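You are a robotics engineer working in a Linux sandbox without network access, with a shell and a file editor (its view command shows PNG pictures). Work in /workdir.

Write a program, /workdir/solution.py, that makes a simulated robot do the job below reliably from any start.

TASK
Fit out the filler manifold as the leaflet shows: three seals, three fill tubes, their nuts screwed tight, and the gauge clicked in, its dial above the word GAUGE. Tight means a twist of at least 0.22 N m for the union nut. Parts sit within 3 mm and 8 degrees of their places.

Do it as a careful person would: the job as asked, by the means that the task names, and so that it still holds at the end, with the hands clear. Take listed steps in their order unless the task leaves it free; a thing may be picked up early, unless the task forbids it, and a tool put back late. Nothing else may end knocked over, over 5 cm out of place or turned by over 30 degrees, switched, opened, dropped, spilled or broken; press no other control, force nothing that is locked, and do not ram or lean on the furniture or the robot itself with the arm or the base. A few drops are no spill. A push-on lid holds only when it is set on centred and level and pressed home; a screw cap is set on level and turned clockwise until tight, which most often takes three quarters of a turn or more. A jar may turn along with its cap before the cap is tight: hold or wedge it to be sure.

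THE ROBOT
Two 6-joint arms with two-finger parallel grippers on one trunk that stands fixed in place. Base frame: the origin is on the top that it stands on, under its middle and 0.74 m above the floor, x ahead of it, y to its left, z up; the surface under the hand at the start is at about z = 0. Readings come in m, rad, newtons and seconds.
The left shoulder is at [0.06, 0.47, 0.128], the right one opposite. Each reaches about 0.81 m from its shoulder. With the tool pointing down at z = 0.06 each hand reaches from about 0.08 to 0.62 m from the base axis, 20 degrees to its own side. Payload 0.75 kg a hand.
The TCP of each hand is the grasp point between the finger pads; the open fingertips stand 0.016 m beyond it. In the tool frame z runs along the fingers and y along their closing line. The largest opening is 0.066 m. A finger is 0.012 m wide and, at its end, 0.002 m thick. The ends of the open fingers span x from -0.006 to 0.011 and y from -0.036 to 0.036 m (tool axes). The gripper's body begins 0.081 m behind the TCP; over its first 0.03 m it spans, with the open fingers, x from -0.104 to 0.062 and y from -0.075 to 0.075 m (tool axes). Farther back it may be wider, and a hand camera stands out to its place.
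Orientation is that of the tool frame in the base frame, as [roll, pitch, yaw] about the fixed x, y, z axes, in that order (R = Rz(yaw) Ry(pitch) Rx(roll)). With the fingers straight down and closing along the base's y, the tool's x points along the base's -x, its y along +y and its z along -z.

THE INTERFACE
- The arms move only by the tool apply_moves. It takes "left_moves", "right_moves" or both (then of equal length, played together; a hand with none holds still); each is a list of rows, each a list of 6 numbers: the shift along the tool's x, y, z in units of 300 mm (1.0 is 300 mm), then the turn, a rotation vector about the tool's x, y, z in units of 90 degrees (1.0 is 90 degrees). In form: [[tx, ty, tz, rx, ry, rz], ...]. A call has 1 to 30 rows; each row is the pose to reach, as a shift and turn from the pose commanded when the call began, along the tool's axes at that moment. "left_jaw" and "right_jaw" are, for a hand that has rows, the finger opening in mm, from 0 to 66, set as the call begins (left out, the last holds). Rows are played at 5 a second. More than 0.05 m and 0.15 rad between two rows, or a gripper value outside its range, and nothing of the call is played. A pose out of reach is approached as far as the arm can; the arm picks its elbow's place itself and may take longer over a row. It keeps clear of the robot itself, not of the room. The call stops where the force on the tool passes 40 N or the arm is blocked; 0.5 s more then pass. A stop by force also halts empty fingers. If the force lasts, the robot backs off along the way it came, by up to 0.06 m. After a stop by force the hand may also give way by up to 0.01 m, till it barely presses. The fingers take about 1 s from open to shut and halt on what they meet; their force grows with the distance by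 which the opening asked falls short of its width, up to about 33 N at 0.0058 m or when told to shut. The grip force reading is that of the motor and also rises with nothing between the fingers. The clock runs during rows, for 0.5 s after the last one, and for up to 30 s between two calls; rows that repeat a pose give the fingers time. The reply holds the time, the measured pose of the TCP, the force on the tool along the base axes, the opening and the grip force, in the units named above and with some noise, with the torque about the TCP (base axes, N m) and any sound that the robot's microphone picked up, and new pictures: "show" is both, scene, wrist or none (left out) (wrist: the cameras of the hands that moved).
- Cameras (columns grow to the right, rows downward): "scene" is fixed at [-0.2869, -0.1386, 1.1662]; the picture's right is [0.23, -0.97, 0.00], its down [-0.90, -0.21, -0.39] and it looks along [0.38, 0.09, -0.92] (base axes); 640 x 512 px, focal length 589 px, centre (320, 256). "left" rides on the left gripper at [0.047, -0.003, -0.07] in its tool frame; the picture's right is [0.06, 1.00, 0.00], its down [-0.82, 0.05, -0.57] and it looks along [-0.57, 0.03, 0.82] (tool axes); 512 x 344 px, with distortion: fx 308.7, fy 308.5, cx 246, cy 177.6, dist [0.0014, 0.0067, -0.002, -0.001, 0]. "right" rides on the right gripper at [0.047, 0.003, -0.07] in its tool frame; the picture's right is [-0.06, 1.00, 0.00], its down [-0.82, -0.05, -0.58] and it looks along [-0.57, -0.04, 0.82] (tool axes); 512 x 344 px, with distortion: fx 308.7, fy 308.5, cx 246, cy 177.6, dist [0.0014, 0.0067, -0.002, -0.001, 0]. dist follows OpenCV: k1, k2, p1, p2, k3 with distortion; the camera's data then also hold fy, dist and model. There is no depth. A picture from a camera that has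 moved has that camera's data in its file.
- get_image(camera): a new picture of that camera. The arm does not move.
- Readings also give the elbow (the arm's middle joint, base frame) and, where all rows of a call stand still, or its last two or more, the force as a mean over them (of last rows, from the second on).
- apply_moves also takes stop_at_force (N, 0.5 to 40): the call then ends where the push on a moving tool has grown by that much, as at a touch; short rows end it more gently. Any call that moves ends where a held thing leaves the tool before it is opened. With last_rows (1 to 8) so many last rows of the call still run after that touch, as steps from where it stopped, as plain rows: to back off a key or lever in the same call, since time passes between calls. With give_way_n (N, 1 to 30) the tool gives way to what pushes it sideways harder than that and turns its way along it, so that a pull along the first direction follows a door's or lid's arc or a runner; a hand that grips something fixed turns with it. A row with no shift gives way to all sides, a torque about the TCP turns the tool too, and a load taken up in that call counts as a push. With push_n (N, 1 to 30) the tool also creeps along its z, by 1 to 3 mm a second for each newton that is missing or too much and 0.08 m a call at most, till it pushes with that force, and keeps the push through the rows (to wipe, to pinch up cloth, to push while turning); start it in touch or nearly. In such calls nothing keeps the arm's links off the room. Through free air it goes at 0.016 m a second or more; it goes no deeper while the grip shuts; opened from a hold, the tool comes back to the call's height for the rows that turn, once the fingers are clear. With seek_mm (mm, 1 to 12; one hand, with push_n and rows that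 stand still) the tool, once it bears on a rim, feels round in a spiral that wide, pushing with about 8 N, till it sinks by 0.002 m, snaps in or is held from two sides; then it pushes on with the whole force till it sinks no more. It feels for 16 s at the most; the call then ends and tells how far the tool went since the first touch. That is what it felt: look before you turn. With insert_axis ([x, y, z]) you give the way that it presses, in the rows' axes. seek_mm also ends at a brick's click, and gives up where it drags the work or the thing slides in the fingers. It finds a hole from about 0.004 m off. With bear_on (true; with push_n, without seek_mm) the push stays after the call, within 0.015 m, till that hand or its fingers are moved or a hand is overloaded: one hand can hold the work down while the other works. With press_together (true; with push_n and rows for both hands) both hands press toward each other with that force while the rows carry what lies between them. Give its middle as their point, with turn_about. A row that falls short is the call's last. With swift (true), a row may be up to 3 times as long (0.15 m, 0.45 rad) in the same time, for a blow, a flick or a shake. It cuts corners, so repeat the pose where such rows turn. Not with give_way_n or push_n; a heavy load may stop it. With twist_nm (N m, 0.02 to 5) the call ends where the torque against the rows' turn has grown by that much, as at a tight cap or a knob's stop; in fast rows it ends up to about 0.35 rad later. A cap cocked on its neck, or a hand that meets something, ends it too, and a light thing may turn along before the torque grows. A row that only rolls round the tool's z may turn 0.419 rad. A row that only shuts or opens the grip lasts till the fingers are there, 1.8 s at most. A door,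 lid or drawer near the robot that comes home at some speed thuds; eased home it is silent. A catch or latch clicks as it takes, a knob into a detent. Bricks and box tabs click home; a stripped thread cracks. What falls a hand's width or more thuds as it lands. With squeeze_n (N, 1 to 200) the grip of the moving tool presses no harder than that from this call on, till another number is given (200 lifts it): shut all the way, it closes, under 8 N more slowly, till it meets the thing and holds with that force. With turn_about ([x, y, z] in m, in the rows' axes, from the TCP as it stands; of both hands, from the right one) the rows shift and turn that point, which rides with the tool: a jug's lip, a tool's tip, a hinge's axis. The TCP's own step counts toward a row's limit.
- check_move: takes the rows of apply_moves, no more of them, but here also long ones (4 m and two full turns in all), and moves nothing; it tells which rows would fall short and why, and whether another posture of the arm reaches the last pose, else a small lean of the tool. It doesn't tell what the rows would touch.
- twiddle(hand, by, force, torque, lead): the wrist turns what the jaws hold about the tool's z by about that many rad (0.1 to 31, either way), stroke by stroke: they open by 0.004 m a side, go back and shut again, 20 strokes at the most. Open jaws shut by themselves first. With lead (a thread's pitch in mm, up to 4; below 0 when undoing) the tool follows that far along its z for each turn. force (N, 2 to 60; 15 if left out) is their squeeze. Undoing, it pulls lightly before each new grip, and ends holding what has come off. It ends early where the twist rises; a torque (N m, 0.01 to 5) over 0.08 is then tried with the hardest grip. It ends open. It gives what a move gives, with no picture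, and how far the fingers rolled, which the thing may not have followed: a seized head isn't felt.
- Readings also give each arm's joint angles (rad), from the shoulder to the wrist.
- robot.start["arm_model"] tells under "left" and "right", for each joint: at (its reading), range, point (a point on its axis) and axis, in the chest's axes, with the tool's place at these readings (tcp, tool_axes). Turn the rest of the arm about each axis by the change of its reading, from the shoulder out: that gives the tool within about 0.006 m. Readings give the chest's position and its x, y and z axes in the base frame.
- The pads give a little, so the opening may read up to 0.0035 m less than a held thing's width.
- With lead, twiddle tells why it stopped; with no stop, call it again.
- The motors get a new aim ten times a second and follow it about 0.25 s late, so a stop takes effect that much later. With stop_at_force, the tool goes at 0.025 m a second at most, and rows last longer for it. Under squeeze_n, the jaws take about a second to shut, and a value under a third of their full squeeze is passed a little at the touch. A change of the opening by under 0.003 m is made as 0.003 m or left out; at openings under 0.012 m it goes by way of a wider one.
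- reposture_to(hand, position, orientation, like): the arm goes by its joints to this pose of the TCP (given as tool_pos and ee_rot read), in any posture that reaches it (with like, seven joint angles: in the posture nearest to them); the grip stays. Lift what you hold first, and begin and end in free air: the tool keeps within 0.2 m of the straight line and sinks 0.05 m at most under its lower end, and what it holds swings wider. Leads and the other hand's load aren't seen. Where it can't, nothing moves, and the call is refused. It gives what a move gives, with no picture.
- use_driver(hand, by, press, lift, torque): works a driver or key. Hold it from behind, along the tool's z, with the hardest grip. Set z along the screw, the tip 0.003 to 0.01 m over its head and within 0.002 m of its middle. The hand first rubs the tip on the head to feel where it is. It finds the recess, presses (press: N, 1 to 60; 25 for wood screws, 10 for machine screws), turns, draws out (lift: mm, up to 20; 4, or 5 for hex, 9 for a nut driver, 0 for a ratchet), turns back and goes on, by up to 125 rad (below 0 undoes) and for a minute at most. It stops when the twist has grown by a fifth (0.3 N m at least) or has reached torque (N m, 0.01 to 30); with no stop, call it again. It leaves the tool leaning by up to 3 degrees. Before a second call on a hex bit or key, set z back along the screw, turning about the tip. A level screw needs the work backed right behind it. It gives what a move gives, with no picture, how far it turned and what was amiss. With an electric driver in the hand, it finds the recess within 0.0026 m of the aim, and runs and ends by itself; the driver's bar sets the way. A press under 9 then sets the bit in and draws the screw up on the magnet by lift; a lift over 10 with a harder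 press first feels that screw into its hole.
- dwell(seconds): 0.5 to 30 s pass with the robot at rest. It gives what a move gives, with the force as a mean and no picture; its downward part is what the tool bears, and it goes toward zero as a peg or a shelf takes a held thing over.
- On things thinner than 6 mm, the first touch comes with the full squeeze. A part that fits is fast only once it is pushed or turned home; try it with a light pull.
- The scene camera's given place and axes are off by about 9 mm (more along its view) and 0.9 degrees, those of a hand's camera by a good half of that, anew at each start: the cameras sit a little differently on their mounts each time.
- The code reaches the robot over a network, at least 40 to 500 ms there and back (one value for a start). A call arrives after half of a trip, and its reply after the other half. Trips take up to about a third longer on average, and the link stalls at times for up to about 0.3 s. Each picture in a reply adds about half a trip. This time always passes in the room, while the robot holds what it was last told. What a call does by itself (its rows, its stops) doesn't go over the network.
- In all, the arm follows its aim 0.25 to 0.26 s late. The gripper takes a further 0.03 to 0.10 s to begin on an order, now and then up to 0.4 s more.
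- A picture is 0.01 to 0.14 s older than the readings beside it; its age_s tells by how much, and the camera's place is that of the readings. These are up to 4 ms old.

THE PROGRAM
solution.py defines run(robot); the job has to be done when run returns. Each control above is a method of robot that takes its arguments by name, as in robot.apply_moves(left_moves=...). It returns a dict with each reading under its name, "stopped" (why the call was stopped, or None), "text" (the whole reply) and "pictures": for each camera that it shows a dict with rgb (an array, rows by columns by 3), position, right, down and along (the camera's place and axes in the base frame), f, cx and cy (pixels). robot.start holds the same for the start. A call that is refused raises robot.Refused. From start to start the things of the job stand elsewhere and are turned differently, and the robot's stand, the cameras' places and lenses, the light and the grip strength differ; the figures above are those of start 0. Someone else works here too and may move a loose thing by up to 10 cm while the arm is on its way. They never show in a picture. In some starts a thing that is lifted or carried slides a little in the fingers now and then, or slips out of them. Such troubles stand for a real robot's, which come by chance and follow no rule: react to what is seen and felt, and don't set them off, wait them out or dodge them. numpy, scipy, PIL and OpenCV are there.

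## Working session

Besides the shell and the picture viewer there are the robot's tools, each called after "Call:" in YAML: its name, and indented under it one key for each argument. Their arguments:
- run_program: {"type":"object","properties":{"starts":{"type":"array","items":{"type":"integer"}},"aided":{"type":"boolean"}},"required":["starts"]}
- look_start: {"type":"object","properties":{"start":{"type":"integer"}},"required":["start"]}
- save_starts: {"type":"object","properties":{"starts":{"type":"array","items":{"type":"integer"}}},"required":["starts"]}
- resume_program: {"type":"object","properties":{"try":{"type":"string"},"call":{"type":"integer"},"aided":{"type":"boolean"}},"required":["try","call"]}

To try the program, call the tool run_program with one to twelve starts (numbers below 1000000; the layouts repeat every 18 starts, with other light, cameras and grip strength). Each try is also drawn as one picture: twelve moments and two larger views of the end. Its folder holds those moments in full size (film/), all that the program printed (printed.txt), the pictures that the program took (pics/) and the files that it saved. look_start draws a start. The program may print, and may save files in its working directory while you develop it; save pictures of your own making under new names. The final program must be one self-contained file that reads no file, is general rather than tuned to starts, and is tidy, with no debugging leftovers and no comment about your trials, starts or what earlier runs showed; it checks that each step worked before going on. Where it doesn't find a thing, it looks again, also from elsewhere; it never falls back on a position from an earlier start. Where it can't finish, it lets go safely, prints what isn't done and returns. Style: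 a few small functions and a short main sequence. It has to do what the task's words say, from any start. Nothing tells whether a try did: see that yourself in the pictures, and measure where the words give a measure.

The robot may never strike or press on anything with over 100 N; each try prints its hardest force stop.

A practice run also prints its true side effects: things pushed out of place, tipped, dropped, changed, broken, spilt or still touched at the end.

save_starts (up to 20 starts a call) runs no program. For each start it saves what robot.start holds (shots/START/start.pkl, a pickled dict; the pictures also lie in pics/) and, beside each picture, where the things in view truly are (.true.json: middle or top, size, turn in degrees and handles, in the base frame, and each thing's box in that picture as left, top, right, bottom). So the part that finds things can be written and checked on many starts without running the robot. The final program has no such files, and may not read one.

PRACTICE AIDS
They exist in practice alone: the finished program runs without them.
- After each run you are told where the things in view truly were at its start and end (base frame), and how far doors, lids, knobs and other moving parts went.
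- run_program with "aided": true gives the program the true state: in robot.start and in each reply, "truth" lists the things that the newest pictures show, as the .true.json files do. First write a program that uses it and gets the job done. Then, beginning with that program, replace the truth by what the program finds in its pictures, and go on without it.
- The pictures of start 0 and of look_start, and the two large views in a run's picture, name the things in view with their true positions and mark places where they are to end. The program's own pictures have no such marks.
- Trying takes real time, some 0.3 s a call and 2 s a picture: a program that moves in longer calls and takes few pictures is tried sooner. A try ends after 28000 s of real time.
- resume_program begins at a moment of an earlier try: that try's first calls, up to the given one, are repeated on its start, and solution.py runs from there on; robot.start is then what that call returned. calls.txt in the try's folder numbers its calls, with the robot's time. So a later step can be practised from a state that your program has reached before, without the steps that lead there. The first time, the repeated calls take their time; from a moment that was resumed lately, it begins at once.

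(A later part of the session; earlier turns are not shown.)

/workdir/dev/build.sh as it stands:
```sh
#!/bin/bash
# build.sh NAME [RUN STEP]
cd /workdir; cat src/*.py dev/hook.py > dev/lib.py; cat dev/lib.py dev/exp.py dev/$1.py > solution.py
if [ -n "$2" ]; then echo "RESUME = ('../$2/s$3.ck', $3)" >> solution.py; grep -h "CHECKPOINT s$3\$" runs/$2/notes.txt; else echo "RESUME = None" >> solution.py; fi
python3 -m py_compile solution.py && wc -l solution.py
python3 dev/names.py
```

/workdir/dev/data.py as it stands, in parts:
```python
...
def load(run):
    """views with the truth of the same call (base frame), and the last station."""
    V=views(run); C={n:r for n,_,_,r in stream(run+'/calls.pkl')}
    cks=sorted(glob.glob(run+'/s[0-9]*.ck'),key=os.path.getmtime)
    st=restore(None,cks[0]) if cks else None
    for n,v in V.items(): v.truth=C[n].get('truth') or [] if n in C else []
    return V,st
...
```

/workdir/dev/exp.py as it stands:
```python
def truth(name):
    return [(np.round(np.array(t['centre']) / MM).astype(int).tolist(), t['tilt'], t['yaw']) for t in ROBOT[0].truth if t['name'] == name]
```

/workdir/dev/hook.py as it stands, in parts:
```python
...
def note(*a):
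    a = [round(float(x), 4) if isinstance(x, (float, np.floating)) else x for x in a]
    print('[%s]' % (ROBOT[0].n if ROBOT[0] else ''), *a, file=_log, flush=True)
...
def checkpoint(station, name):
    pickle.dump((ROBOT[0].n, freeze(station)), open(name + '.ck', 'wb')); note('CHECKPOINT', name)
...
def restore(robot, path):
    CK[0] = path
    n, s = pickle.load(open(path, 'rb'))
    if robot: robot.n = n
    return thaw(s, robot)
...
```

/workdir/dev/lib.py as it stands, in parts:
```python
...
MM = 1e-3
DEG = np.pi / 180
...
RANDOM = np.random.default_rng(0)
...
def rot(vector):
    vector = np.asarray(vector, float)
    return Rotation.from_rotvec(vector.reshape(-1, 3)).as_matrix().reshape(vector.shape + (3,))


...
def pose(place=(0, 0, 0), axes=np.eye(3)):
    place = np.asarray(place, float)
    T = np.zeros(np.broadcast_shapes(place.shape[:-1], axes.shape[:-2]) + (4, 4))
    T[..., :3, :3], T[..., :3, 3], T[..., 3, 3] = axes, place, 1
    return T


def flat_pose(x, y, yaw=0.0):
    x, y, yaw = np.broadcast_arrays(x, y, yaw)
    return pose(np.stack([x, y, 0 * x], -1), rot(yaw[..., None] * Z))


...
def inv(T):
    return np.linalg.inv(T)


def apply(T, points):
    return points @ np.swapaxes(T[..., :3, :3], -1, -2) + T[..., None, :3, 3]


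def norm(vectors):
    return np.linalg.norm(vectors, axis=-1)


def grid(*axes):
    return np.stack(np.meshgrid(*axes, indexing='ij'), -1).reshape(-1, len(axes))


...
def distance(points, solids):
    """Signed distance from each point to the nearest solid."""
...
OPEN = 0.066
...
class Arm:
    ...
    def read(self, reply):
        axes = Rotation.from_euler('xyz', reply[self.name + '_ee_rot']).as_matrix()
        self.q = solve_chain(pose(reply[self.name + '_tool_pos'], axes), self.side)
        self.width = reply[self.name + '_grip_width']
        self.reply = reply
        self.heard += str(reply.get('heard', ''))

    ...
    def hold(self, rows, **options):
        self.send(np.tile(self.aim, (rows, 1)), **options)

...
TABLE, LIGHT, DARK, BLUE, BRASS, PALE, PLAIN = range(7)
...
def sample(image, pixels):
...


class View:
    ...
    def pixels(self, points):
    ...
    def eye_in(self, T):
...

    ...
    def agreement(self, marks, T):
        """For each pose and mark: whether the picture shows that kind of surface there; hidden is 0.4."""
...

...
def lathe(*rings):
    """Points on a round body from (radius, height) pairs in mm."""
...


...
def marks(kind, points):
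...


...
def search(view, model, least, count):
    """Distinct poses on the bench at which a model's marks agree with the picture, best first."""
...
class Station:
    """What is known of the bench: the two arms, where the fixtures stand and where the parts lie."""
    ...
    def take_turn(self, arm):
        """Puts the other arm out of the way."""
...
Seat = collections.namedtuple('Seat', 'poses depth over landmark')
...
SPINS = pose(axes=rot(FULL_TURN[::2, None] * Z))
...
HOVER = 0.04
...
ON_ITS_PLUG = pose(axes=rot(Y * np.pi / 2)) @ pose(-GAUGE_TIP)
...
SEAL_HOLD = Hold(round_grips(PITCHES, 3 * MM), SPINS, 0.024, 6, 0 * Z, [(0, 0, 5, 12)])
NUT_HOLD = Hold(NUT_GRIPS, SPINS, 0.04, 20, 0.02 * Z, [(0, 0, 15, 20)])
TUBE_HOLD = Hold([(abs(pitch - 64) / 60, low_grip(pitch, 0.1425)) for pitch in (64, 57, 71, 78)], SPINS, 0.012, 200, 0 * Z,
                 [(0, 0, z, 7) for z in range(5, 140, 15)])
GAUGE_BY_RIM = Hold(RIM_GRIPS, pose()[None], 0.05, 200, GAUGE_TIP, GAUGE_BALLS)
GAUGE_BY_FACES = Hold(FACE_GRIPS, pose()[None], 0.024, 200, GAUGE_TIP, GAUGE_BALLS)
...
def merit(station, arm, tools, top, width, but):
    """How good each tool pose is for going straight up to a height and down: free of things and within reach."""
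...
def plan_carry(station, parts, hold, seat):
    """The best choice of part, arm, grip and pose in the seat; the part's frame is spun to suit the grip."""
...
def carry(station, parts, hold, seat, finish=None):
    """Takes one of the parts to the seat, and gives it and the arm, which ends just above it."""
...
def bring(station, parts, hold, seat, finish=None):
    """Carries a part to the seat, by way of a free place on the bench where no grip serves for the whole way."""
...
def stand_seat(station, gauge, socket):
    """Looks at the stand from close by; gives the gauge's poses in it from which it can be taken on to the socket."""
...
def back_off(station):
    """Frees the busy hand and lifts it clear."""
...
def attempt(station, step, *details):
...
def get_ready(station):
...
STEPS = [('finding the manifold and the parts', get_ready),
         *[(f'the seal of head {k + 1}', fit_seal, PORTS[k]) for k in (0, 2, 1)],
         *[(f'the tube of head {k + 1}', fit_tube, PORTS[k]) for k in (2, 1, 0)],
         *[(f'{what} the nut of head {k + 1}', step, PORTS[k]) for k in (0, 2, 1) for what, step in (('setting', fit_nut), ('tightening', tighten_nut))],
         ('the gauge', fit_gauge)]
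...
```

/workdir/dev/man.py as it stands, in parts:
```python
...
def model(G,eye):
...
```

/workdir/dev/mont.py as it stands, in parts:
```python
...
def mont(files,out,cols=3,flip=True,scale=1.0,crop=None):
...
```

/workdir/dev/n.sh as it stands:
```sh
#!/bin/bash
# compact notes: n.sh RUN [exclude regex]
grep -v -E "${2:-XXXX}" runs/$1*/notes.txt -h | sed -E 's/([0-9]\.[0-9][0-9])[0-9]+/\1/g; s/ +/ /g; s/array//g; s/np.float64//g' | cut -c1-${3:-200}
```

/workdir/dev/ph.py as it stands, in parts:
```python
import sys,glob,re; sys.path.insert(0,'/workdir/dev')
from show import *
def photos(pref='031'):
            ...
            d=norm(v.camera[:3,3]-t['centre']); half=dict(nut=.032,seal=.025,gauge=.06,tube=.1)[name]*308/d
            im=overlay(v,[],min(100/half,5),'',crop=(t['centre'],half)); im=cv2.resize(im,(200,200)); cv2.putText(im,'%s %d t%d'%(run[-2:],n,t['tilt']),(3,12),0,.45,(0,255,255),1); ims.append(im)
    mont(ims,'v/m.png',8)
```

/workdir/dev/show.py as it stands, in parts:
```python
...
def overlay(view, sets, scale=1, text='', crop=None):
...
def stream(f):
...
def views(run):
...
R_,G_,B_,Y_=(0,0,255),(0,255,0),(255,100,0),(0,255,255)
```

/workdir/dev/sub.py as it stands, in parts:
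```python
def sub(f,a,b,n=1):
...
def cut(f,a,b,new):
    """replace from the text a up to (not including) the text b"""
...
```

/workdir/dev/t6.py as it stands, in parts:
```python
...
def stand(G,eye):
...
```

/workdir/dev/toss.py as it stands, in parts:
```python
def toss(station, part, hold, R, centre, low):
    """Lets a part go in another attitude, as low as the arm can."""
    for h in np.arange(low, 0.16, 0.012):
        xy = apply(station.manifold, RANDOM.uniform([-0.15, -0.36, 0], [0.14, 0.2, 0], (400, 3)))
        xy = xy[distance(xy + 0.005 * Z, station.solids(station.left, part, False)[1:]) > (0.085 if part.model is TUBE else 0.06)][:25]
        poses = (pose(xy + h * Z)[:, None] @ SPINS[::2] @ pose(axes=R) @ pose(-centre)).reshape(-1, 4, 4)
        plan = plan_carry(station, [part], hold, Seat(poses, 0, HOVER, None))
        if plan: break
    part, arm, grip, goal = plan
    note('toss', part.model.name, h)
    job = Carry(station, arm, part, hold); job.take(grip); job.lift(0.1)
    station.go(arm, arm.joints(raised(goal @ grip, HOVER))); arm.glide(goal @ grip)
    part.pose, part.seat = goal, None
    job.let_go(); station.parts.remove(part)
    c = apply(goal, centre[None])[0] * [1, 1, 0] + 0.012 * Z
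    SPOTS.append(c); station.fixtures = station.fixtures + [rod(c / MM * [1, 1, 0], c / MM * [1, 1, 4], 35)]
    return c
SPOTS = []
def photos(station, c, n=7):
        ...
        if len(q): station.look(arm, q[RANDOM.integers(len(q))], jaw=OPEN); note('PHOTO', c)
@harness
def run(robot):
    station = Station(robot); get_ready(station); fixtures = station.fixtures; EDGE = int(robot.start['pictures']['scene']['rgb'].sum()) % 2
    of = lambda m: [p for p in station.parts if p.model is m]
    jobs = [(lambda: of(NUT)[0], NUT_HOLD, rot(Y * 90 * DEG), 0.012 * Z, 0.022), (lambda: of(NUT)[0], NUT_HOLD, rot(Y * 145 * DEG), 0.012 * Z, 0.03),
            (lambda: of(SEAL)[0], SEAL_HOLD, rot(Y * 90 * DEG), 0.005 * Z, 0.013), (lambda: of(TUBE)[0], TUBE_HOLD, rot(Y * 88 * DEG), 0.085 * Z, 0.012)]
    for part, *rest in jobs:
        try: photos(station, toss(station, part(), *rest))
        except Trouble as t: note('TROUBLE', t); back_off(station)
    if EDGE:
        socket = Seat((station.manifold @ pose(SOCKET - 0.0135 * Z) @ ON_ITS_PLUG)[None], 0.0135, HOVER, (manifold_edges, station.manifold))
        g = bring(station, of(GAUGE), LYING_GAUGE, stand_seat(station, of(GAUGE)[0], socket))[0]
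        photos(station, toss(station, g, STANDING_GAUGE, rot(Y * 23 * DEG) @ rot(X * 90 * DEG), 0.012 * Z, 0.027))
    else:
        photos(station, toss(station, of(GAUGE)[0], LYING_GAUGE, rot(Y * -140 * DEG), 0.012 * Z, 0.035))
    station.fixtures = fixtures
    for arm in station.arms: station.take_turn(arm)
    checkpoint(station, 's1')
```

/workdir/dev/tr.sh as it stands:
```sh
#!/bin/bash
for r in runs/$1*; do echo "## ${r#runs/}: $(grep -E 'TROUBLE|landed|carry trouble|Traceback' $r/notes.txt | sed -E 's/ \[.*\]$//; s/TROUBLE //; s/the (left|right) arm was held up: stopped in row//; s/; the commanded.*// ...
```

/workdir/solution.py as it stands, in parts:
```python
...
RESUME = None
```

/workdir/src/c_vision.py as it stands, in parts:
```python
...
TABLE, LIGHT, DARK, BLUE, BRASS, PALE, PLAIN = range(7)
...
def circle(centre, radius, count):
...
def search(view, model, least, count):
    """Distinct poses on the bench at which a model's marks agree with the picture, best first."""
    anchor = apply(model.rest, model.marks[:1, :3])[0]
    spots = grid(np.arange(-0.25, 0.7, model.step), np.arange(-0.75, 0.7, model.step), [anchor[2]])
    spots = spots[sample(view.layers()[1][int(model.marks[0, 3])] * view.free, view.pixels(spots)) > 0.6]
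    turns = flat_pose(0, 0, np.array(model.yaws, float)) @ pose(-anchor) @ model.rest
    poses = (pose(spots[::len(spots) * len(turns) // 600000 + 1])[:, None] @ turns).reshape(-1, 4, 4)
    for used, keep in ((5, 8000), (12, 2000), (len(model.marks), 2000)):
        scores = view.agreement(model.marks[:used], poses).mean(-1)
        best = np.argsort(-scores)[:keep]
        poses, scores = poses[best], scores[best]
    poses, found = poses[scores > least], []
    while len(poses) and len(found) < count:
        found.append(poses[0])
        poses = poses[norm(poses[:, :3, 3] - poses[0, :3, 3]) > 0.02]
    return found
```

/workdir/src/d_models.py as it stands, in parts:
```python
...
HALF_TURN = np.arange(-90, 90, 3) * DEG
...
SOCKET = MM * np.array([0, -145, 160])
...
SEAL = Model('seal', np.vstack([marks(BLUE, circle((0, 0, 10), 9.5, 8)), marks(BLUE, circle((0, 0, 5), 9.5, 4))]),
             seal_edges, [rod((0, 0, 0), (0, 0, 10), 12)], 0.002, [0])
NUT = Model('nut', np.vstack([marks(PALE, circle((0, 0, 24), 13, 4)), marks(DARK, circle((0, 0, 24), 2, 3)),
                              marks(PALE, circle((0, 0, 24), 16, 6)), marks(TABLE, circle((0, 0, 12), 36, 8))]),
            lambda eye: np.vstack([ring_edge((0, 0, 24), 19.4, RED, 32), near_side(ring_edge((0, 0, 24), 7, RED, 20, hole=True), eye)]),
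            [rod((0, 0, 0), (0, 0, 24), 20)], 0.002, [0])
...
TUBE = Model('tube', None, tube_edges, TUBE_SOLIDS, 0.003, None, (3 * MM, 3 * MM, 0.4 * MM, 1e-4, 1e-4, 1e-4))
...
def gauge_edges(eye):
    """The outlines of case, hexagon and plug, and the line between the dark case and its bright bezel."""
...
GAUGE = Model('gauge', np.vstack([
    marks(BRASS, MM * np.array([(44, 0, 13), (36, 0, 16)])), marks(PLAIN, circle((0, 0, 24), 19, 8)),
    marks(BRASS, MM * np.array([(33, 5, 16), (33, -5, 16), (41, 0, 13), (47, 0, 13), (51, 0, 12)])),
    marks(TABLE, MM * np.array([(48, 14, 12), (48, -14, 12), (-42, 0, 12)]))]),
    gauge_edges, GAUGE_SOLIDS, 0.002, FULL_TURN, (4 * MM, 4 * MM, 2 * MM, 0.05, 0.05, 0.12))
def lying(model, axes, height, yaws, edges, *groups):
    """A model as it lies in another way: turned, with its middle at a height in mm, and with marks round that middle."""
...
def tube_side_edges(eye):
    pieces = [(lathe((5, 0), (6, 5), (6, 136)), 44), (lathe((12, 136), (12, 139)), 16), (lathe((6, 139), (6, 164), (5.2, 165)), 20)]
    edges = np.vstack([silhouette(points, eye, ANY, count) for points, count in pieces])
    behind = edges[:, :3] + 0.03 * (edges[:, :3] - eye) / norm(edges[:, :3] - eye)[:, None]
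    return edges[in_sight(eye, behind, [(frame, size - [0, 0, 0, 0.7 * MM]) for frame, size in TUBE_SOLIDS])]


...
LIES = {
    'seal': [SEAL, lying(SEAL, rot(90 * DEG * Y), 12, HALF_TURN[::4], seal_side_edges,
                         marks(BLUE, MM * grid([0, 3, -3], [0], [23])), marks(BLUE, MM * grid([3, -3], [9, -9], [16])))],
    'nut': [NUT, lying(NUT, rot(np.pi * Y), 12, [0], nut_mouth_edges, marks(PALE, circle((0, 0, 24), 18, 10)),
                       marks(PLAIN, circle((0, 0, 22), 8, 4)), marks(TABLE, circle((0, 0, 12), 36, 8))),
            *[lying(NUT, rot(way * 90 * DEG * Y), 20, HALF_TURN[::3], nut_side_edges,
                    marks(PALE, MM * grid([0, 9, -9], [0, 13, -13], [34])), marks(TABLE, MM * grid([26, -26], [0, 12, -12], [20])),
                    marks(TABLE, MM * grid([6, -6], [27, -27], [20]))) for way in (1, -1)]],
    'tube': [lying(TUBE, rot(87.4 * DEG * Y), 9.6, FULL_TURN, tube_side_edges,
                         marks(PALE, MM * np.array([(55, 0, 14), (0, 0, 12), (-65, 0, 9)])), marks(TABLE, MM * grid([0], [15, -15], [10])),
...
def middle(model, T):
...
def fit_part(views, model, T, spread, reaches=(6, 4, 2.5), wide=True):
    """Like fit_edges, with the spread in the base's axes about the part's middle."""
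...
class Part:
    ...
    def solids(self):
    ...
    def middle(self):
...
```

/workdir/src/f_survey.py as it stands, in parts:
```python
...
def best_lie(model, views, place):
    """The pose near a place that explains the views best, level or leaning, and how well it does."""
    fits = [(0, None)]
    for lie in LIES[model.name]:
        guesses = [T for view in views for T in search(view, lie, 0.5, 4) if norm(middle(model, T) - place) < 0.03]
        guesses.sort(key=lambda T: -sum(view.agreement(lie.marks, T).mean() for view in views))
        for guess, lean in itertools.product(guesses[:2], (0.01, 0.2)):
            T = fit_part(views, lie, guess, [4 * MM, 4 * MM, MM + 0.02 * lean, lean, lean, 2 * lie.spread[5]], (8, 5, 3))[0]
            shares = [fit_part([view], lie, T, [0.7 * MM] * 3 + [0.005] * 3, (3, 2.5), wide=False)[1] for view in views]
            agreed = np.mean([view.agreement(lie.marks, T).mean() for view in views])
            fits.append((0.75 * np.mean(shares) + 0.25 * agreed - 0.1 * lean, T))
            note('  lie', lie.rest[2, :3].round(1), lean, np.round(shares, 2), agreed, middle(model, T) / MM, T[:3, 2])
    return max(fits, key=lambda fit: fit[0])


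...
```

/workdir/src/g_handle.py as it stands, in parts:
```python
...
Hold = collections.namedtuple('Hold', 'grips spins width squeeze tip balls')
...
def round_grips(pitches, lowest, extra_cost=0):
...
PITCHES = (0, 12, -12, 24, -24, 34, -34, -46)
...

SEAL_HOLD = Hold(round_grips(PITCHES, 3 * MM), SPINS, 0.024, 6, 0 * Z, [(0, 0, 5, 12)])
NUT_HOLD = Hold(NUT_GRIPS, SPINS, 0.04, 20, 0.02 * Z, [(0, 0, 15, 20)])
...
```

```bash
cd /workdir && cat > /tmp/p.py <<'E'
import sys; sys.path.insert(0,'/workdir/dev')
from sub import *
cut('d_models.py',"            *[lying(NUT, rot(way * 90","    'tube': [","""            lying(NUT, rot(90 * DEG * Y), 20, HALF_TURN[::3], nut_side_edges, marks(PALE, MM * grid([0, 8, -8], [0, 11, -11], [34])),
                  marks(TABLE, MM * grid([27, -27], [0], [20])), marks(TABLE, MM * grid([0], [28, -28], [20])))],
""")
sub('d_models.py',"(lathe((12, 136), (12, 139)), 16)","(lathe((12, 136), (12, 139)), 36)")
sub('f_survey.py',"""        for guess, lean in itertools.product(guesses[:2], (0.01, 0.2)):""","""        turned = [pose(middle(model, T) * [2, 2, 0]) @ flat_pose(0, 0, np.pi) @ T for T in guesses[:1] if len(lie.yaws) > 1]
        for guess, lean in itertools.product(guesses[:2] + turned, (0.01, 0.2)):""")
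sub('g_handle.py',"SEAL_HOLD = Hold(round_grips(PITCHES, 3 * MM),","SEAL_HOLD = Hold(round_grips(PITCHES, 3 * MM) + round_grips((46, 57), 3 * MM, 1),")
E
python3 /tmp/p.py && dev/build.sh full && cat > /tmp/a.py <<'E'
import sys; sys.path.insert(0,'/workdir/dev')
from ph import *
lie=LIES['nut'][2]; ims=[]
for run,n,name,v,t in photos('031'):
    if name=='nut' and t['tilt']==90:
        T0=pose(np.array(t['centre'])*[1,1,0])@flat_pose(0,0,(t['yaw']-90)*DEG)@lie.rest
        T,s=fit_part([v],lie,T0,[.006,.006,.001,.01,.01,.05]); a=v.agreement(lie.marks,T)
        g=[norm(middle(NUT,x)-t['centre'])<.03 for x in search(v,lie,.68,6)]
        print(run[-2:],n,round(s,2),a[0].round(1),a[:9].mean().round(2),a[9:].mean().round(2),g, np.int32(sample(v.picture['rgb'],v.pixels(apply(T,lie.marks[:1,:3])))))
E
python3 /tmp/a.py
```

```text
1852 solution.py
37 84 0.56 0.4 0.67 0.8 [np.False_, np.False_, np.False_, np.False_, np.False_, np.False_] [[146 144 146]]
37 86 0.8 1.0 1.0 0.83 [np.True_, np.True_, np.True_] [[133 124 126]]
37 87 0.75 1.0 1.0 0.8 [np.True_, np.True_, np.False_, np.False_, np.False_, np.True_] [[119 115 117]]
37 89 0.71 1.0 0.87 0.45 [np.False_, np.False_, np.False_, np.False_, np.False_, np.False_] [[118 116 118]]
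37 90 0.72 1.0 0.99 0.92 [np.False_, np.False_, np.False_, np.False_, np.False_, np.False_] [[135 129 131]]
37 91 0.78 1.0 1.0 0.88 [np.False_, np.False_, np.False_, np.False_, np.False_, np.False_] [[151 144 146]]
37 94 0.75 1.0 1.0 0.92 [np.False_, np.False_, np.False_, np.False_, np.False_, np.False_] [[168 157 160]]
40 64 0.73 1.0 1.0 1.0 [np.False_, np.False_, np.False_, np.False_, np.False_, np.False_] [[177 179 184]]
40 65 0.88 1.0 1.0 1.0 [np.True_, np.True_, np.False_, np.False_, np.False_] [[161 161 167]]
40 66 1.0 1.0 1.0 1.0 [np.True_, np.True_, np.False_, np.False_, np.False_, np.False_] [[212 211 217]]
40 69 0.63 1.0 1.0 0.84 [np.False_, np.False_, np.False_, np.False_, np.False_, np.False_] [[171 169 177]]
40 71 0.77 1.0 1.0 1.0 [np.False_, np.False_, np.False_, np.False_, np.False_, np.False_] [[137 139 142]]
40 72 0.85 1.0 1.0 1.0 [np.False_, np.False_, np.False_, np.False_, np.False_, np.False_] [[176 176 179]]
40 73 0.92 1.0 1.0 1.0 [np.False_, np.False_, np.False_, np.False_, np.False_, np.False_] [[186 185 190]]
44 65 0.6 1.0 1.0 1.0 [np.True_, np.True_, np.False_, np.False_, np.False_, np.False_] [[212 214 213]]
44 67 0.7 1.0 0.92 1.0 [np.True_, np.True_, np.False_, np.False_, np.True_] [[142 148 145]]
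44 68 0.72 1.0 1.0 1.0 [np.True_, np.True_, np.False_, np.False_, np.False_, np.False_] [[226 229 227]]
44 70 0.88 1.0 0.97 0.5 [np.False_, np.False_, np.False_, np.False_, np.False_, np.False_] [[208 212 208]]
44 71 0.87 1.0 1.0 1.0 [np.False_, np.False_, np.False_, np.False_, np.False_, np.False_] [[207 212 209]]
44 72 0.7 1.0 1.0 1.0 [np.True_, np.False_, np.False_, np.False_, np.False_, np.False_] [[188 197 194]]
```

```bash
cd /workdir && cat > /tmp/p.py <<'E'
import sys; sys.path.insert(0,'/workdir/dev')
from sub import *
cut('d_models.py',"    'nut': [NUT, lying(","    'tube': [","""    'nut': [NUT, lying(NUT, rot(np.pi * Y), 12, [0], nut_mouth_edges, marks(PALE, circle((0, 0, 24), 18, 3)),
                       marks(TABLE, circle((0, 0, 12), 36, 7)), marks(PALE, circle((0, 0, 24), 18, 8)), marks(PLAIN, circle((0, 0, 22), 8, 4))),
            lying(NUT, rot(90 * DEG * Y), 20, HALF_TURN[::3], nut_side_edges, marks(PALE, MM * grid([0, 8, -8], [0], [34])),
                  marks(TABLE, MM * grid([0], [28, -28], [20])), marks(TABLE, MM * grid([27, -27], [0], [20])),
                  marks(PALE, MM * grid([0, 8, -8], [11, -11], [34])))],
""")
sub('c_vision.py',"""    """+'"""'+"""Distinct poses on the bench at which a model's marks agree with the picture, best first."""+'"""',"""    """+'"""'+"""Distinct poses on the bench at which a model's marks agree with the picture, best first; its first marks weed out most."""+'"""')
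E
python3 /tmp/p.py && dev/build.sh full && python3 dev/z6.py 031 nut tube
```

```text
1853 solution.py
36 nut tilt 0 yaw 83.0 70:0/0 71:/0 72:0/0 74:0/0 75:01/0 76:0/0 79:0/0 | n 3 0.99 (array([8., 1., 1.]), array([-0.  ,  0.01,  1.  ])) 2.5
36 tube tilt 88 yaw 30.0 96:/1 98:0/1 99:0/0 101:/0 103:0/2 105:0/2 107:0/1 | n 3 0.82 (array([ 7., -1.,  0.]), array([-0.51,  0.86,  0.05])) 1.7
37 nut tilt 90 yaw 106.0 84:/0 86:2/0 87:2/0 89:/3 90:2/0 91:2/0 94:2/0 | n 3 0.79 (array([-4.,  0.,  1.]), array([ 0.96,  0.27, -0.01])) 1.6
37 tube tilt 88 yaw -7.0 135:/0 136:0/0 137:/0 139:0/0 140:0/2 142:0/1 145:0/1 | n 3 0.74 (array([-2.,  0.,  1.]), array([0.13, 0.99, 0.05])) 1.8
40 nut tilt 90 yaw -70.0 64:2/0 65:2/0 66:2/0 69:2/0 71:2/0 72:2/0 73:2/0 | n 3 0.83 (array([7., 2., 0.]), array([-0.94, -0.35, -0.  ])) 2.4
40 nut tilt 180 yaw -121.0 89:01/0 92:01/0 95:1/1 96:01/0 | n 3 0.96 (array([ 6.,  1., -1.]), array([ 0.01, -0.01, -1.  ])) 2.2
44 nut tilt 90 yaw 69.0 65:/0 67:2/0 68:/0 70:/0 71:2/0 72:2/0 | n 3 0.86 (array([-1., -0.,  1.]), array([ 0.94, -0.35, -0.  ])) 2.0
44 nut tilt 0 yaw -25.0 90:0/0 92:/0 93:/0 95:0/0 97:0/0 99:0/0 102:012/2 | n 3 0.98 (array([-4.,  2.,  1.]), array([ 0.  , -0.01,  1.  ])) 2.6
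44 tube tilt 88 yaw -31.0 143:0/0 144:0/0 145:0/0 147:0/0 149:0/2 151:0/0 152:0/0 | n 3 0.82 (array([-3.,  3.,  0.]), array([0.5 , 0.86, 0.05])) 2.0
```

```bash
cd /workdir && python3 - <<'E'
s=open('dev/toss.py').read()
i=s.index('def toss('); j=s.index('SPOTS = []'); k=s.index('@harness')
new='''def place(station, part, hold, lie):
    poses = station.manifold @ flat_pose(*RANDOM.uniform([-0.15, -0.34, -np.pi], [0.15, 0.2, np.pi], (500, 3)).T) @ lie.rest
    balls = MM * np.array(hold.balls)
    gaps = distance(apply(poses, balls[:, :3]), station.solids(station.left, part, False)[1:]) - balls[:, 3]
    poses = poses[gaps.min(1) > 0.035][:30]
    note('toss', part.model.name)
    return carry(station, [part], hold, Seat((poses[:, None] @ hold.spins[::18]).reshape(-1, 4, 4), 0, HOVER, None))[0]
'''
main='''@harness
def run(robot):
    if RESUME:
        station, first = restore(robot, RESUME[0]), RESUME[1]
    else:
        station, first = Station(robot), 1; get_ready(station); EDGE = int(robot.start['pictures']['scene']['rgb'].sum()) % 2
        of = lambda m: [p for p in station.parts if p.model is m]
        n1, n2 = of(NUT)[:2]; N = LIES['nut']; g = of(GAUGE)[0]; gone = []
        socket = Seat((station.manifold @ pose(SOCKET - 0.0135 * Z) @ ON_ITS_PLUG)[None], 0.0135, HOVER, (manifold_edges, station.manifold))
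        for job in (lambda: place(station, n1, NUT_HOLD, N[2]), lambda: place(station, place(station, n2, NUT_HOLD, N[2]), NUT_HOLD, N[1]),
                    lambda: place(station, of(SEAL)[0], SEAL_HOLD, LIES['seal'][1]), lambda: place(station, of(TUBE)[0], TUBE_HOLD, LIES['tube'][0]),
                    lambda: place(station, bring(station, [g], GAUGE_BY_RIM, stand_seat(station, g, socket))[0], *((GAUGE_BY_FACES, LIES['gauge'][2]) if EDGE else (GAUGE_BY_RIM, LIES['gauge'][1])))):
            try:
                gone.append(job())
                if gone[-1] is g: photos(station, g.middle())
            except Trouble as t: note('TROUBLE toss', t); back_off(station)
        station.parts = [p for p in station.parts if p not in gone]; station.lost = station.manifold[:3, 3]
        checkpoint(station, 's1')
    for k, (name, step, *details) in list(enumerate(STEPS))[first:]:
        note('=====', name)
        try:
            attempt(station, step, *details)
        except Trouble as trouble:
            print('Not done:', name, trouble)
        checkpoint(station, 's%d' % (k + 1))
    for arm in station.arms:
        station.take_turn(arm)
'''
open('dev/toss.py','w').write(s[:i]+new+s[j:k]+main)
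E
dev/build.sh toss
```

```text
1879 solution.py
```

Call:
run_program:
  starts: [54,55,57,63]
  aided: true

```text
start 54: the program ran to its end; ended at 2006 s after 1003 calls; force stops 1, the hardest at 42 N; side effects: none; picture: runs/035_start54/film.png
truly, at the start (base frame, m): tube seal middle [0.374, -0.033, 0.005], turned 160.0 degrees; fill tube middle [0.135, 0.26, 0.089], turned -90.0 degrees; tube seal middle [0.085, -0.097, 0.005], turned 148.0 degrees; fill tube middle [0.2, 0.26, 0.089], turned -90.0 degrees; tube seal middle [0.102, -0.197, 0.005], turned 59.0 degrees; fill tube middle [0.265, 0.26, 0.089], turned -90.0 degrees; union nut middle [0.091, -0.31, 0.012], turned -39.0 degrees; union nut middle [0.201, -0.285, 0.012], turned -139.0 degrees; union nut middle [0.015, -0.246, 0.012], turned 47.0 degrees; pressure gauge middle [0.275, -0.48, 0.012], turned 135.0 degrees; leaflet middle [0.462, -0.394, 0.133], turned -89.0 degrees
truly, at the end (base frame, m): tube seal middle [0.21, -0.01, 0.153], turned -156.0 degrees; fill tube middle [0.21, 0.065, 0.105], turned -94.0 degrees; fill tube middle [0.21, -0.085, 0.105], turned -142.0 degrees; tube seal middle [0.21, -0.085, 0.153], turned 50.0 degrees; fill tube middle [0.21, -0.01, 0.105], turned -94.0 degrees; union nut middle [0.21, -0.085, 0.155], turned -86.0 degrees; union nut middle [0.21, 0.065, 0.155], turned -101.0 degrees; union nut middle [0.21, -0.01, 0.155], turned 148.0 degrees; pressure gauge middle [0.21, -0.155, 0.186], turned -89.0 degrees; leaflet middle [0.462, -0.394, 0.133], turned -89.0 degrees

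start 55: the program ran to its end; ended at 1867 s after 852 calls; force stops 0; side effects: none; picture: runs/035_start55/film.png
truly, at the start (base frame, m): tube seal middle [0.011, 0.093, 0.005], turned -125.0 degrees; fill tube middle [0.135, 0.26, 0.089], turned -90.0 degrees; tube seal middle [0.059, 0.063, 0.005], turned 86.0 degrees; fill tube middle [0.2, 0.26, 0.089], turned -90.0 degrees; tube seal middle [0.296, 0.189, 0.005], turned -47.0 degrees; fill tube middle [0.265, 0.26, 0.089], turned -90.0 degrees; union nut middle [0.246, -0.269, 0.012], turned -145.0 degrees; union nut middle [0.139, -0.018, 0.012], turned -118.0 degrees; union nut middle [0.037, -0.169, 0.012], turned 139.0 degrees; pressure gauge middle [0.323, -0.131, 0.012], turned -63.0 degrees; leaflet middle [0.514, -0.374, 0.133], turned -89.0 degrees
truly, at the end (base frame, m): fill tube middle [0.21, 0.065, 0.105], turned -102.0 degrees; fill tube middle [0.21, -0.085, 0.105], turned -142.0 degrees; fill tube middle [0.21, -0.01, 0.105], turned -92.0 degrees; union nut middle [0.21, 0.065, 0.155], turned -138.0 degrees; union nut middle [0.21, -0.01, 0.155], turned -116.0 degrees; union nut middle [0.21, -0.085, 0.155], turned 61.0 degrees; pressure gauge middle [0.21, -0.155, 0.186], turned -89.0 degrees; leaflet middle [0.514, -0.374, 0.133], turned -89.0 degrees

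start 57: the program ran to its end; ended at 1938 s after 884 calls; force stops 0; side effects: none; picture: runs/035_start57/film.png
truly, at the start (base frame, m): tube seal middle [0.107, -0.157, 0.005], turned 21.0 degrees; fill tube middle [0.135, 0.21, 0.089], turned -90.0 degrees; tube seal middle [0.345, -0.229, 0.005], turned -107.0 degrees; fill tube middle [0.2, 0.21, 0.089], turned -90.0 degrees; tube seal middle [0.316, -0.184, 0.005], turned -174.0 degrees; fill tube middle [0.265, 0.21, 0.089], turned -90.0 degrees; union nut middle [0.097, -0.326, 0.012], turned 42.0 degrees; union nut middle [0.23, -0.323, 0.012], turned -173.0 degrees; union nut middle [0.024, -0.185, 0.012], turned -65.0 degrees; pressure gauge middle [0.307, -0.47, 0.018], turned 96.0 degrees; leaflet middle [0.499, -0.355, 0.133], turned -88.0 degrees
truly, at the end (base frame, m): fill tube middle [0.21, 0.015, 0.105], turned -65.0 degrees; fill tube middle [0.21, -0.135, 0.105], turned -152.0 degrees; fill tube middle [0.21, -0.06, 0.105], turned -81.0 degrees; union nut middle [0.21, -0.135, 0.155], turned -134.0 degrees; union nut middle [0.21, 0.015, 0.155], turned -153.0 degrees; union nut middle [0.21, -0.06, 0.155], turned -98.0 degrees; pressure gauge middle [0.21, -0.205, 0.186], turned -89.0 degrees; leaflet middle [0.499, -0.355, 0.133], turned -88.0 degrees

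start 63: the program ran to its end; ended at 1841 s after 780 calls; force stops 0; side effects: none; picture: runs/035_start63/film.png
truly, at the start (base frame, m): tube seal middle [0.156, 0.101, 0.005], turned -96.0 degrees; fill tube middle [-0.015, 0.31, 0.089], turned -90.0 degrees; tube seal middle [0.174, 0.224, 0.005], turned -129.0 degrees; fill tube middle [0.05, 0.31, 0.089], turned -90.0 degrees; tube seal middle [0.165, 0.039, 0.005], turned -141.0 degrees; fill tube middle [0.115, 0.31, 0.089], turned -90.0 degrees; union nut middle [0.027, -0.25, 0.012], turned 36.0 degrees; union nut middle [0.175, -0.092, 0.012], turned 123.0 degrees; union nut middle [0.123, -0.239, 0.012], turned -104.0 degrees; pressure gauge middle [-0.124, -0.131, 0.012], turned 72.0 degrees; leaflet middle [0.346, -0.319, 0.133], turned -87.0 degrees
truly, at the end (base frame, m): tube seal middle [-0.067, 0.169, 0.012], turned -77.0 degrees; fill tube middle [0.06, 0.115, 0.105], turned -51.0 degrees; fill tube middle [0.059, 0.04, 0.096], turned -85.0 degrees; fill tube middle [0.06, -0.035, 0.105], turned -111.0 degrees; union nut middle [0.06, 0.115, 0.155], turned 53.0 degrees; union nut middle [0.06, -0.035, 0.155], turned 51.0 degrees; union nut middle [0.06, 0.04, 0.155], turned -90.0 degrees; pressure gauge middle [-0.124, -0.131, 0.012], turned 72.0 degrees; leaflet middle [0.346, -0.319, 0.133], turned -87.0 degrees
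Not done: the seal of head 2 no arm can carry the seal
Not done: the gauge no arm can carry the gauge
```

```bash
cd /workdir; dev/tr.sh 035 9; grep -h "press" runs/035_*/notes.txt | sed -E 's/([0-9]\.[0-9])[0-9]+/\1/g; s/ +/ /g'; grep -h examined runs/035_start54/notes.txt runs/035_start63/notes.txt| sed -E 's/([0-9]\.[0-9][0-9])[0-9]+/\1/g; s/ +/ /g; s/array//g' | cut -c1-150 | head -24; python3 - <<'E'
import sys; sys.path.insert(0,'/workdir/dev')
from ph import *
ims=[]
for run,n,name,v,t in photos('035'):
    d=norm(v.camera[:3,3]-t['centre']); half=.055*308/d
    im=cv2.resize(overlay(v,[],min(100/half,5),'',crop=(t['centre'],half)),(200,200)); cv2.putText(im,'%s %d t%d'%(run[-2:],n,t['tilt']),(3,12),0,.45,(0,255,255),1); ims.append(im)
mont(ims,'v/m.png',7)
E
```

```text
## 035_start54: [57] toss  7 (right hand): the held thing left the tool;[179] RIM;[187] RIM;[197] RIM;[206] RIM;[215] RIM;[224] RIM;[232] RIM;[233] toss the gauge did not go in;
## 035_start55: [104] toss the nut is not where it was;[171] toss  6 (right hand): the held thing left the tool;[520] fit_nut the nut is not where it was;[538] fit_nut the nut is not where it was;[772] fit_gauge  18 (right hand): the held thing left the tool;[776] fit_gauge the gauge is not where it was;
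## 035_start57: [93] toss something is in the way of the nut;[136] toss something is in the way of the gauge;[185] fit_seal the seal is not where it was;[221] fit_seal the seal did not sit in its recess;[239] fit_seal the seal did not sit in its recess;[360] fit_nut the nut is not where it was;[363] fit_nut the nut is not where it was;[595] fit_nut the nut is not where it was;[600] fit_nut the nut is not where it was;
## 035_start63: [99] toss no arm can carry the nut;[116] toss no arm can carry the tube;[121] toss no arm can carry the gauge;[180] fit_seal no arm can carry the seal;[188] fit_seal no arm can carry the seal;[196] fit_seal no arm can carry the seal;[204] fit_seal no arm can carry the seal;[212] fit_seal no arm can carry the seal;[220] fit_seal no arm can carry the seal;
[997] press 8 [0.1 0.1 1.8] [3.0, 6.6, 8.0]
[998] press 13 [0.0 0.2 1.6] [2.9, 5.5, 15.6]
[999] press 18 [0.3 0.1 0.5 ] [-0.4, 4.3, 12.2]
[846] press 8 [-0.1 0.3 2.2] [3.6, 4.4, 9.8]
[847] press 13 [-0.2 -0.3 2.2] [1.1, 3.4, 10.3]
[848] press 18 [-0.1 -0.4 0.8] [3.8, 4.9, 23.3]
[878] press 8 [-0.1 -0.0 2.0] [2.3, 4.2, 6.6]
[879] press 13 [ 0.0 -0.3 1.8 ] [1.2, 0.3, 13.1]
[880] press 18 [-0.3 -0.6 0.6] [2.3, 5.8, 21.5]
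[243] examined seal 0.99 (([333.76, 24.78, 12.40]), ([ 0.54, 0.83, -0.00])) ([0.32, 0.02, 0.01], 90, -33.0)
[251] examined tube 0.72 (([338.88, -77.68, 10.35]), ([0.20, 0.97, 0.04])) ([0.33, -0.07, 0.01], 88, -13.0)
[259] examined nut 0.86 (([ 67.35, 148.56 , 11.79]), ([ 0.00, -0.00, -1. ])) ([0.06, 0.15, 0.01], 180, -27.0)
[271] examined nut 0.98 (([ 107.22, -309.52, 12.07]), ([0.00, 0. , 1. ])) ([0.09, -0.30, 0.01], 0, -41.0)
[301] examined gauge 0.80 (([ 204.64, -560.58, 12.40]), ([-0.00, 0.00, 1. ])) ([0.19, -0.57, 0.01], 90, -164.0)
[775] examined nut 0.72 (([ 54.31, -202.59, 19.46 ]), ([ 0.97, -0.22 , -0.00])) ([0.04, -0.20, 0.01], 90, 75.0)
[792] examined nut 0.68 (([ 52.76, -195.69, 20.18]), ([ 0.96, -0.25, -0.00])) ([0.04, -0.19, 0.02], 90, 74.0)
[804] examined nut 0.70 (([ 52.80, -195.93, 20.39]), ([ 0.96, -0.25, -0.00])) ([0.04, -0.19, 0.02], 90, 74.0)
[129] examined gauge 0.79 (([-109.21, -134.81, 12.48]), ([0.00, 0.00, 1. ])) ([-0.12, -0.13, 0.01], 90, 72.0)
[136] examined nut 0.77 (([-87.49, 87.83, 18.93]), ([-0.36, 0.93 , 0.00])) ([-0.08, 0.08, 0.01], 90, 22.0)
[146] examined seal 0.99 (([-64.94, 169.15, 13.12]), ([ 0.97, 0.23, -0.00])) ([-0.06, 0.16, 0.01], 90, -77.0)
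[188] examined seal 0.99 (([-64.94, 169.46 , 13.02]), ([0.97, 0.22 , 0. ])) ([-0.06, 0.16, 0.01], 90, -77.0)
[196] examined seal 0.96 (([-64.98, 169.26, 12.99]), ([ 0.97, 0.22, -0.00])) ([-0.06, 0.16, 0.01], 90, -77.0)
[204] examined seal 0.99 (([-64.94, 169.26, 12.83]), ([ 0.97, 0.22, -0.00])) ([-0.06, 0.16, 0.01], 90, -77.0)
[212] examined seal 0.99 (([-64.95, 169.18, 12.97]), ([ 0.97, 0.22, -0.00])) ([-0.06, 0.16, 0.01], 90, -77.0)
[220] examined seal 0.99 (([-65.06, 169.22, 12.80]), ([ 0.97, 0.22, -0.00])) ([-0.06, 0.16, 0.01], 90, -77.0)
[228] examined seal 0.99 (([-65.01 , 169.50, 12.95]), ([ 0.97, 0.22, -0.00])) ([-0.06, 0.16, 0.01], 90, -77.0)
[236] examined seal 0.99 (([-64.95, 169.28, 12.87]), ([ 0.97, 0.22, -0.00])) ([-0.06, 0.16, 0.01], 90, -77.0)
[244] examined seal 0.99 (([-64.93 , 169.28, 12.88 ]), ([ 0.97, 0.23, -0.00])) ([-0.06, 0.16, 0.01], 90, -77.0)
[581] examined nut 0.47 (([ 118.65, -336.92, 21.07 ]), ([ 0.01, -0.20, 0.97])) ([0.17, -0.23, 0.02], 90, -73.0)
[589] examined nut 0.75 (([ 179.13, -230.61 , 20.78]), ([-0.95, -0.28, 0.00])) ([0.17, -0.23, 0.02], 90, -73.0)
[601] examined nut 0.72 (([ 179.16, -230.47, 21.05]), ([-0.95, -0.28, 0.00])) ([0.17, -0.23, 0.02], 90, -73.0)
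[727] examined gauge 0.82 (([-109.38, -134.58, 12.59]), ([ 0.00, -0.00, 1. ])) ([-0.12, -0.13, 0.01], 90, 72.0)
[735] examined gauge 0.82 (([-109.28, -134.47, 12.53 ]), ([-0.00, -0.00, 1. ])) ([-0.12, -0.13, 0.01], 90, 72.0)Traceback (most recent call last):
  File "<stdin>", line 7, in <module>
  File "/workdir/dev/mont.py", line 14, in mont
    cv2.imwrite(out,np.vstack([np.hstack(ims[i:i+cols]) for i in range(0,len(ims),cols)]))
                    ~~~~~~~~~^^^^^^^^^^^^^^^^^^^^^^^^^^^^^^^^^^^^^^^^^^^^^^^^^^^^^^^^^^^^
    return _nx.concatenate(arrs, 0, dtype=dtype, casting=casting)
           ~~~~~~~~~~~~~~~^^^^^^^^^^^^^^^^^^^^^^^^^^^^^^^^^^^^^^^
ValueError: need at least one array to concatenate
```

```bash
cd /workdir && python3 - <<'E'
import json,glob,numpy as np
for L in range(18):
    row=[]
    for s in (L,L+18,L+36):
        f=glob.glob('shots/%d/**/*scene*.true.json'%s,recursive=True)
        t=json.load(open(f[0])); t=t if isinstance(t,list) else t.get('things',t)
        g=[x for x in t if x['name']=='pressure gauge']
        row.append('%s %s'%(np.round(g[0]['centre'],3)[:2],g[0]['yaw']) if g else '-')
    print(L,row)
E
dev/n.sh 029_start27 'sink|settle|down' | sed -n '/===== the gauge/,$p' | head -8;  dev/n.sh 035_start54 'XX' | sed -n '/^\[16[0-9]\]/,/^\[188\]/p' | head -24
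```

```text
0 ['[ 0.275 -0.48 ] 135.0', '[ 0.275 -0.48 ] 135.0', '[ 0.275 -0.48 ] 135.0']
1 ['[ 0.323 -0.131] -63.0', '[ 0.323 -0.131] -63.0', '[ 0.323 -0.131] -63.0']
2 ['[ 0.111 -0.147] -55.0', '[ 0.111 -0.147] -55.0', '[ 0.111 -0.147] -55.0']
3 ['[ 0.307 -0.47 ] 96.0', '[ 0.307 -0.47 ] 96.0', '[ 0.307 -0.47 ] 96.0']
4 ['[ 0.049 -0.264] 169.0', '[ 0.049 -0.264] 169.0', '[ 0.049 -0.264] 169.0']
5 ['[ 0.037 -0.254] -176.0', '[ 0.037 -0.254] -176.0', '[ 0.037 -0.254] -176.0']
6 ['[ 0.285 -0.208] -58.0', '[ 0.285 -0.208] -58.0', '[ 0.285 -0.208] -58.0']
7 ['[ 0.338 -0.318] -121.0', '[ 0.338 -0.318] -121.0', '[ 0.338 -0.318] -121.0']
8 ['-', '[ 0.24  -0.473] -173.0', '[ 0.24  -0.473] -173.0']
9 ['[-0.124 -0.131] 72.0', '[-0.124 -0.131] 72.0', '[-0.124 -0.131] 72.0']
10 ['[ 0.352 -0.243] -58.0', '[ 0.352 -0.243] -58.0', '[ 0.352 -0.243] -58.0']
11 ['[ 0.403 -0.074] 96.0', '[ 0.403 -0.074] 96.0', '[ 0.403 -0.074] 96.0']
12 ['[ 0.299 -0.156] 79.0', '[ 0.299 -0.156] 79.0', '[ 0.299 -0.156] 79.0']
13 ['[ 0.309 -0.068] 65.0', '[ 0.309 -0.068] 65.0', '[ 0.309 -0.068] 65.0']
14 ['[ 0.287 -0.219] -2.0', '[ 0.287 -0.219] -2.0', '-']
15 ['[ 0.219 -0.449] -37.0', '[ 0.219 -0.449] -37.0', '[ 0.219 -0.449] -37.0']
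16 ['[ 0.348 -0.217] 8.0', '[ 0.348 -0.217] 8.0', '[ 0.348 -0.217] 8.0']
17 ['[ 0.307 -0.325] 57.0', '[ 0.307 -0.325] 57.0', '[ 0.307 -0.325] 57.0']
[162] settle 2 [ 0.05 0.05 -0.37]
[163] shut 0.04 [-0.04 -0.79 -0.16]
[166] in hand [0.27, 0.59, 0.65] [-2.65 1.82 4.47 -3.73 72.70 11.49] w 0.04 TRUE (([ 1.1, -5.2, -11.4]), 90) 
[167] in hand [0.62, 0.66, 0.48] [ 0.14 0.10 -0.13 -6.42 36.65 3.84] w 0.04 TRUE (([ 0.3, -5.5, -10.4]), 86) 
[169] apply_moves TEXT ['stopped in row 2 (right hand): the force on the tool passed its limit at 42 N (the readings are from after the stop); the commanded pose is now the measured one'] stopped in r
[169] carry trouble the right arm was held up: stopped in row 2 (right hand): the force on the tool passed its limit at 42 N (the readings are from after the stop); the commanded pose is now the measu
[172] in hand [0.57, 0.64, 0.82] [ 5.84 0.06 -10.91 4.31 -37.28 -12.88] w 0.04 TRUE (([-1.7, -2.3, 6. ]), 2) 
[173] in hand [0.84, 0.87, 0.84] [-0.03 0.04 -0.05 -0.83 -3.35 -1.96] w 0.04 TRUE (([-2. , -2.3, 6.4]), 1) 
[173] drift 0.0 [ 0. 0. -0.] [0.8 0.8 0.15]
[175] settle 1 [ 0.02 0.14 -0.90]
[176] sink [ 0.40 -0.33 14.53] [-2.7, -2.2, 2.7]
[177] sink [ 1.03 -0.99 14.27] [-3.5, -3.8, 12.7]
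[178] sink [ 1.10 -1.05 14.27 ] [-2.7, -3.5, 11.1]
[179] sink [ 1.42 -1.44 14.24] [-3.0, -4.7, 14.4]
[179] landed on the rim [0. 0. 0.]
[181] in hand [0.8, 0.78, 0.78] [ 0.08 0.04 -0.14 -3.47 24.08 -2.54] w 0.04 TRUE (([-2.3, -1.9, 6. ]), 1) 
[181] drift 0.0 [ 0. 0. -0.] [0.8 0.8 0.15]
[183] settle 1 [ 0.17 -0.27 -0.71]
[184] sink [-0.12 -0.04 14.55] [-4.3, -4.0, 4.2]
[185] sink [ 0.42 -0.96 14.01] [-3.9, -3.2, 11.4]
[186] sink [ 0.94 -1.44 13.88] [-4.0, -4.9, 13.9]
[187] sink [ 1.04 -1.90 13.86 ] [-4.3, -5.3, 16.4]
[187] landed on the rim [0. 0. 0.]
[189] in hand [0.66, 0.65, 0.67] [ 0.13 -0.10 -0.28 0.00 35.27 2.42] w 0.04 TRUE (([-2.2, -2.2, 6.2]), 2) 
```

```bash
cd /workdir && cat > /tmp/a.py <<'E'
import sys; sys.path.insert(0,'dev')
from show import *
ims=[]
for run,lo,hi in (('035_start54',150,174),('035_start55',160,200)):
    V=views('runs/'+run); H={n:h for n,_,h in stream('runs/%s/held.pkl'%run)}
    for n,v in V.items():
        if lo<=n<=hi and len(ims)<12:
            sets=[]
            if n in H:
                T=v.camera@inv(v.eye)@H[n]; sets=[(apply(T,gauge_edges(v.eye_in(T))[:,:3]),R_)]
            ims.append(overlay(v,sets,0.78,'%s %d'%(run[-2:],n)))
mont(ims,'v/m.png',4)
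st=restore(None,'runs/035_start63/s13.ck'); g=[p for p in st.parts if p.model is GAUGE][0]; arm=st.right
tools=np.array([g.pose@G for c,G in GAUGE_BY_RIM.grips]); print('source',np.isfinite(merit(st,arm,tools,HOVER,OPEN,g)).sum())
socket = Seat((st.manifold @ pose(SOCKET - 0.0135 * Z) @ ON_ITS_PLUG)[None], 0.0135, HOVER, (manifold_edges, st.manifold))
P=st.stand @ pose(16.5 * MM * Z) @ SPINS @ ON_ITS_PLUG; print('stand',st.stand[:3,3])
for nm,h,w in (('rim',GAUGE_BY_RIM,OPEN),('faces',GAUGE_BY_FACES,.04)):
    M=np.array([merit(st,arm,P@G,HOVER,w,g) for c,G in h.grips]); print(nm,np.isfinite(M).sum(0), 'socket',np.isfinite([merit(st,a,socket.poses@G,HOVER,w,g)[0] for a in st.arms for c,G in h.grips]).reshape(2,-1).sum(1))
print(plan_carry(st,[g],GAUGE_BY_RIM,socket) is not None)
E
python3 /tmp/a.py
```

```text
source 80
stand [ 0.119 -0.34  -0.001]
rim [24  3  0  0  0  0  0  0  0  0  0  0  0 19 23 32 32 26 24  3  0  0  0  0  0  0  0  0  0  0  0 19 23 32 32 26] socket [ 8 62]
faces [0 0 0 0 2 0 0 0 0 0 1 0 0 0 0 0 0 0 0 0 0 0 2 0 0 0 0 0 1 0 0 0 0 0 0 0] socket [3 3]
[] plan gauge -0.2235 right pitch 17.1288 [1.907 0.169 2.132 0.381 0.684 2.001] [ 1.071  0.297  1.736  1.062  1.844 -2.113]
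True
```

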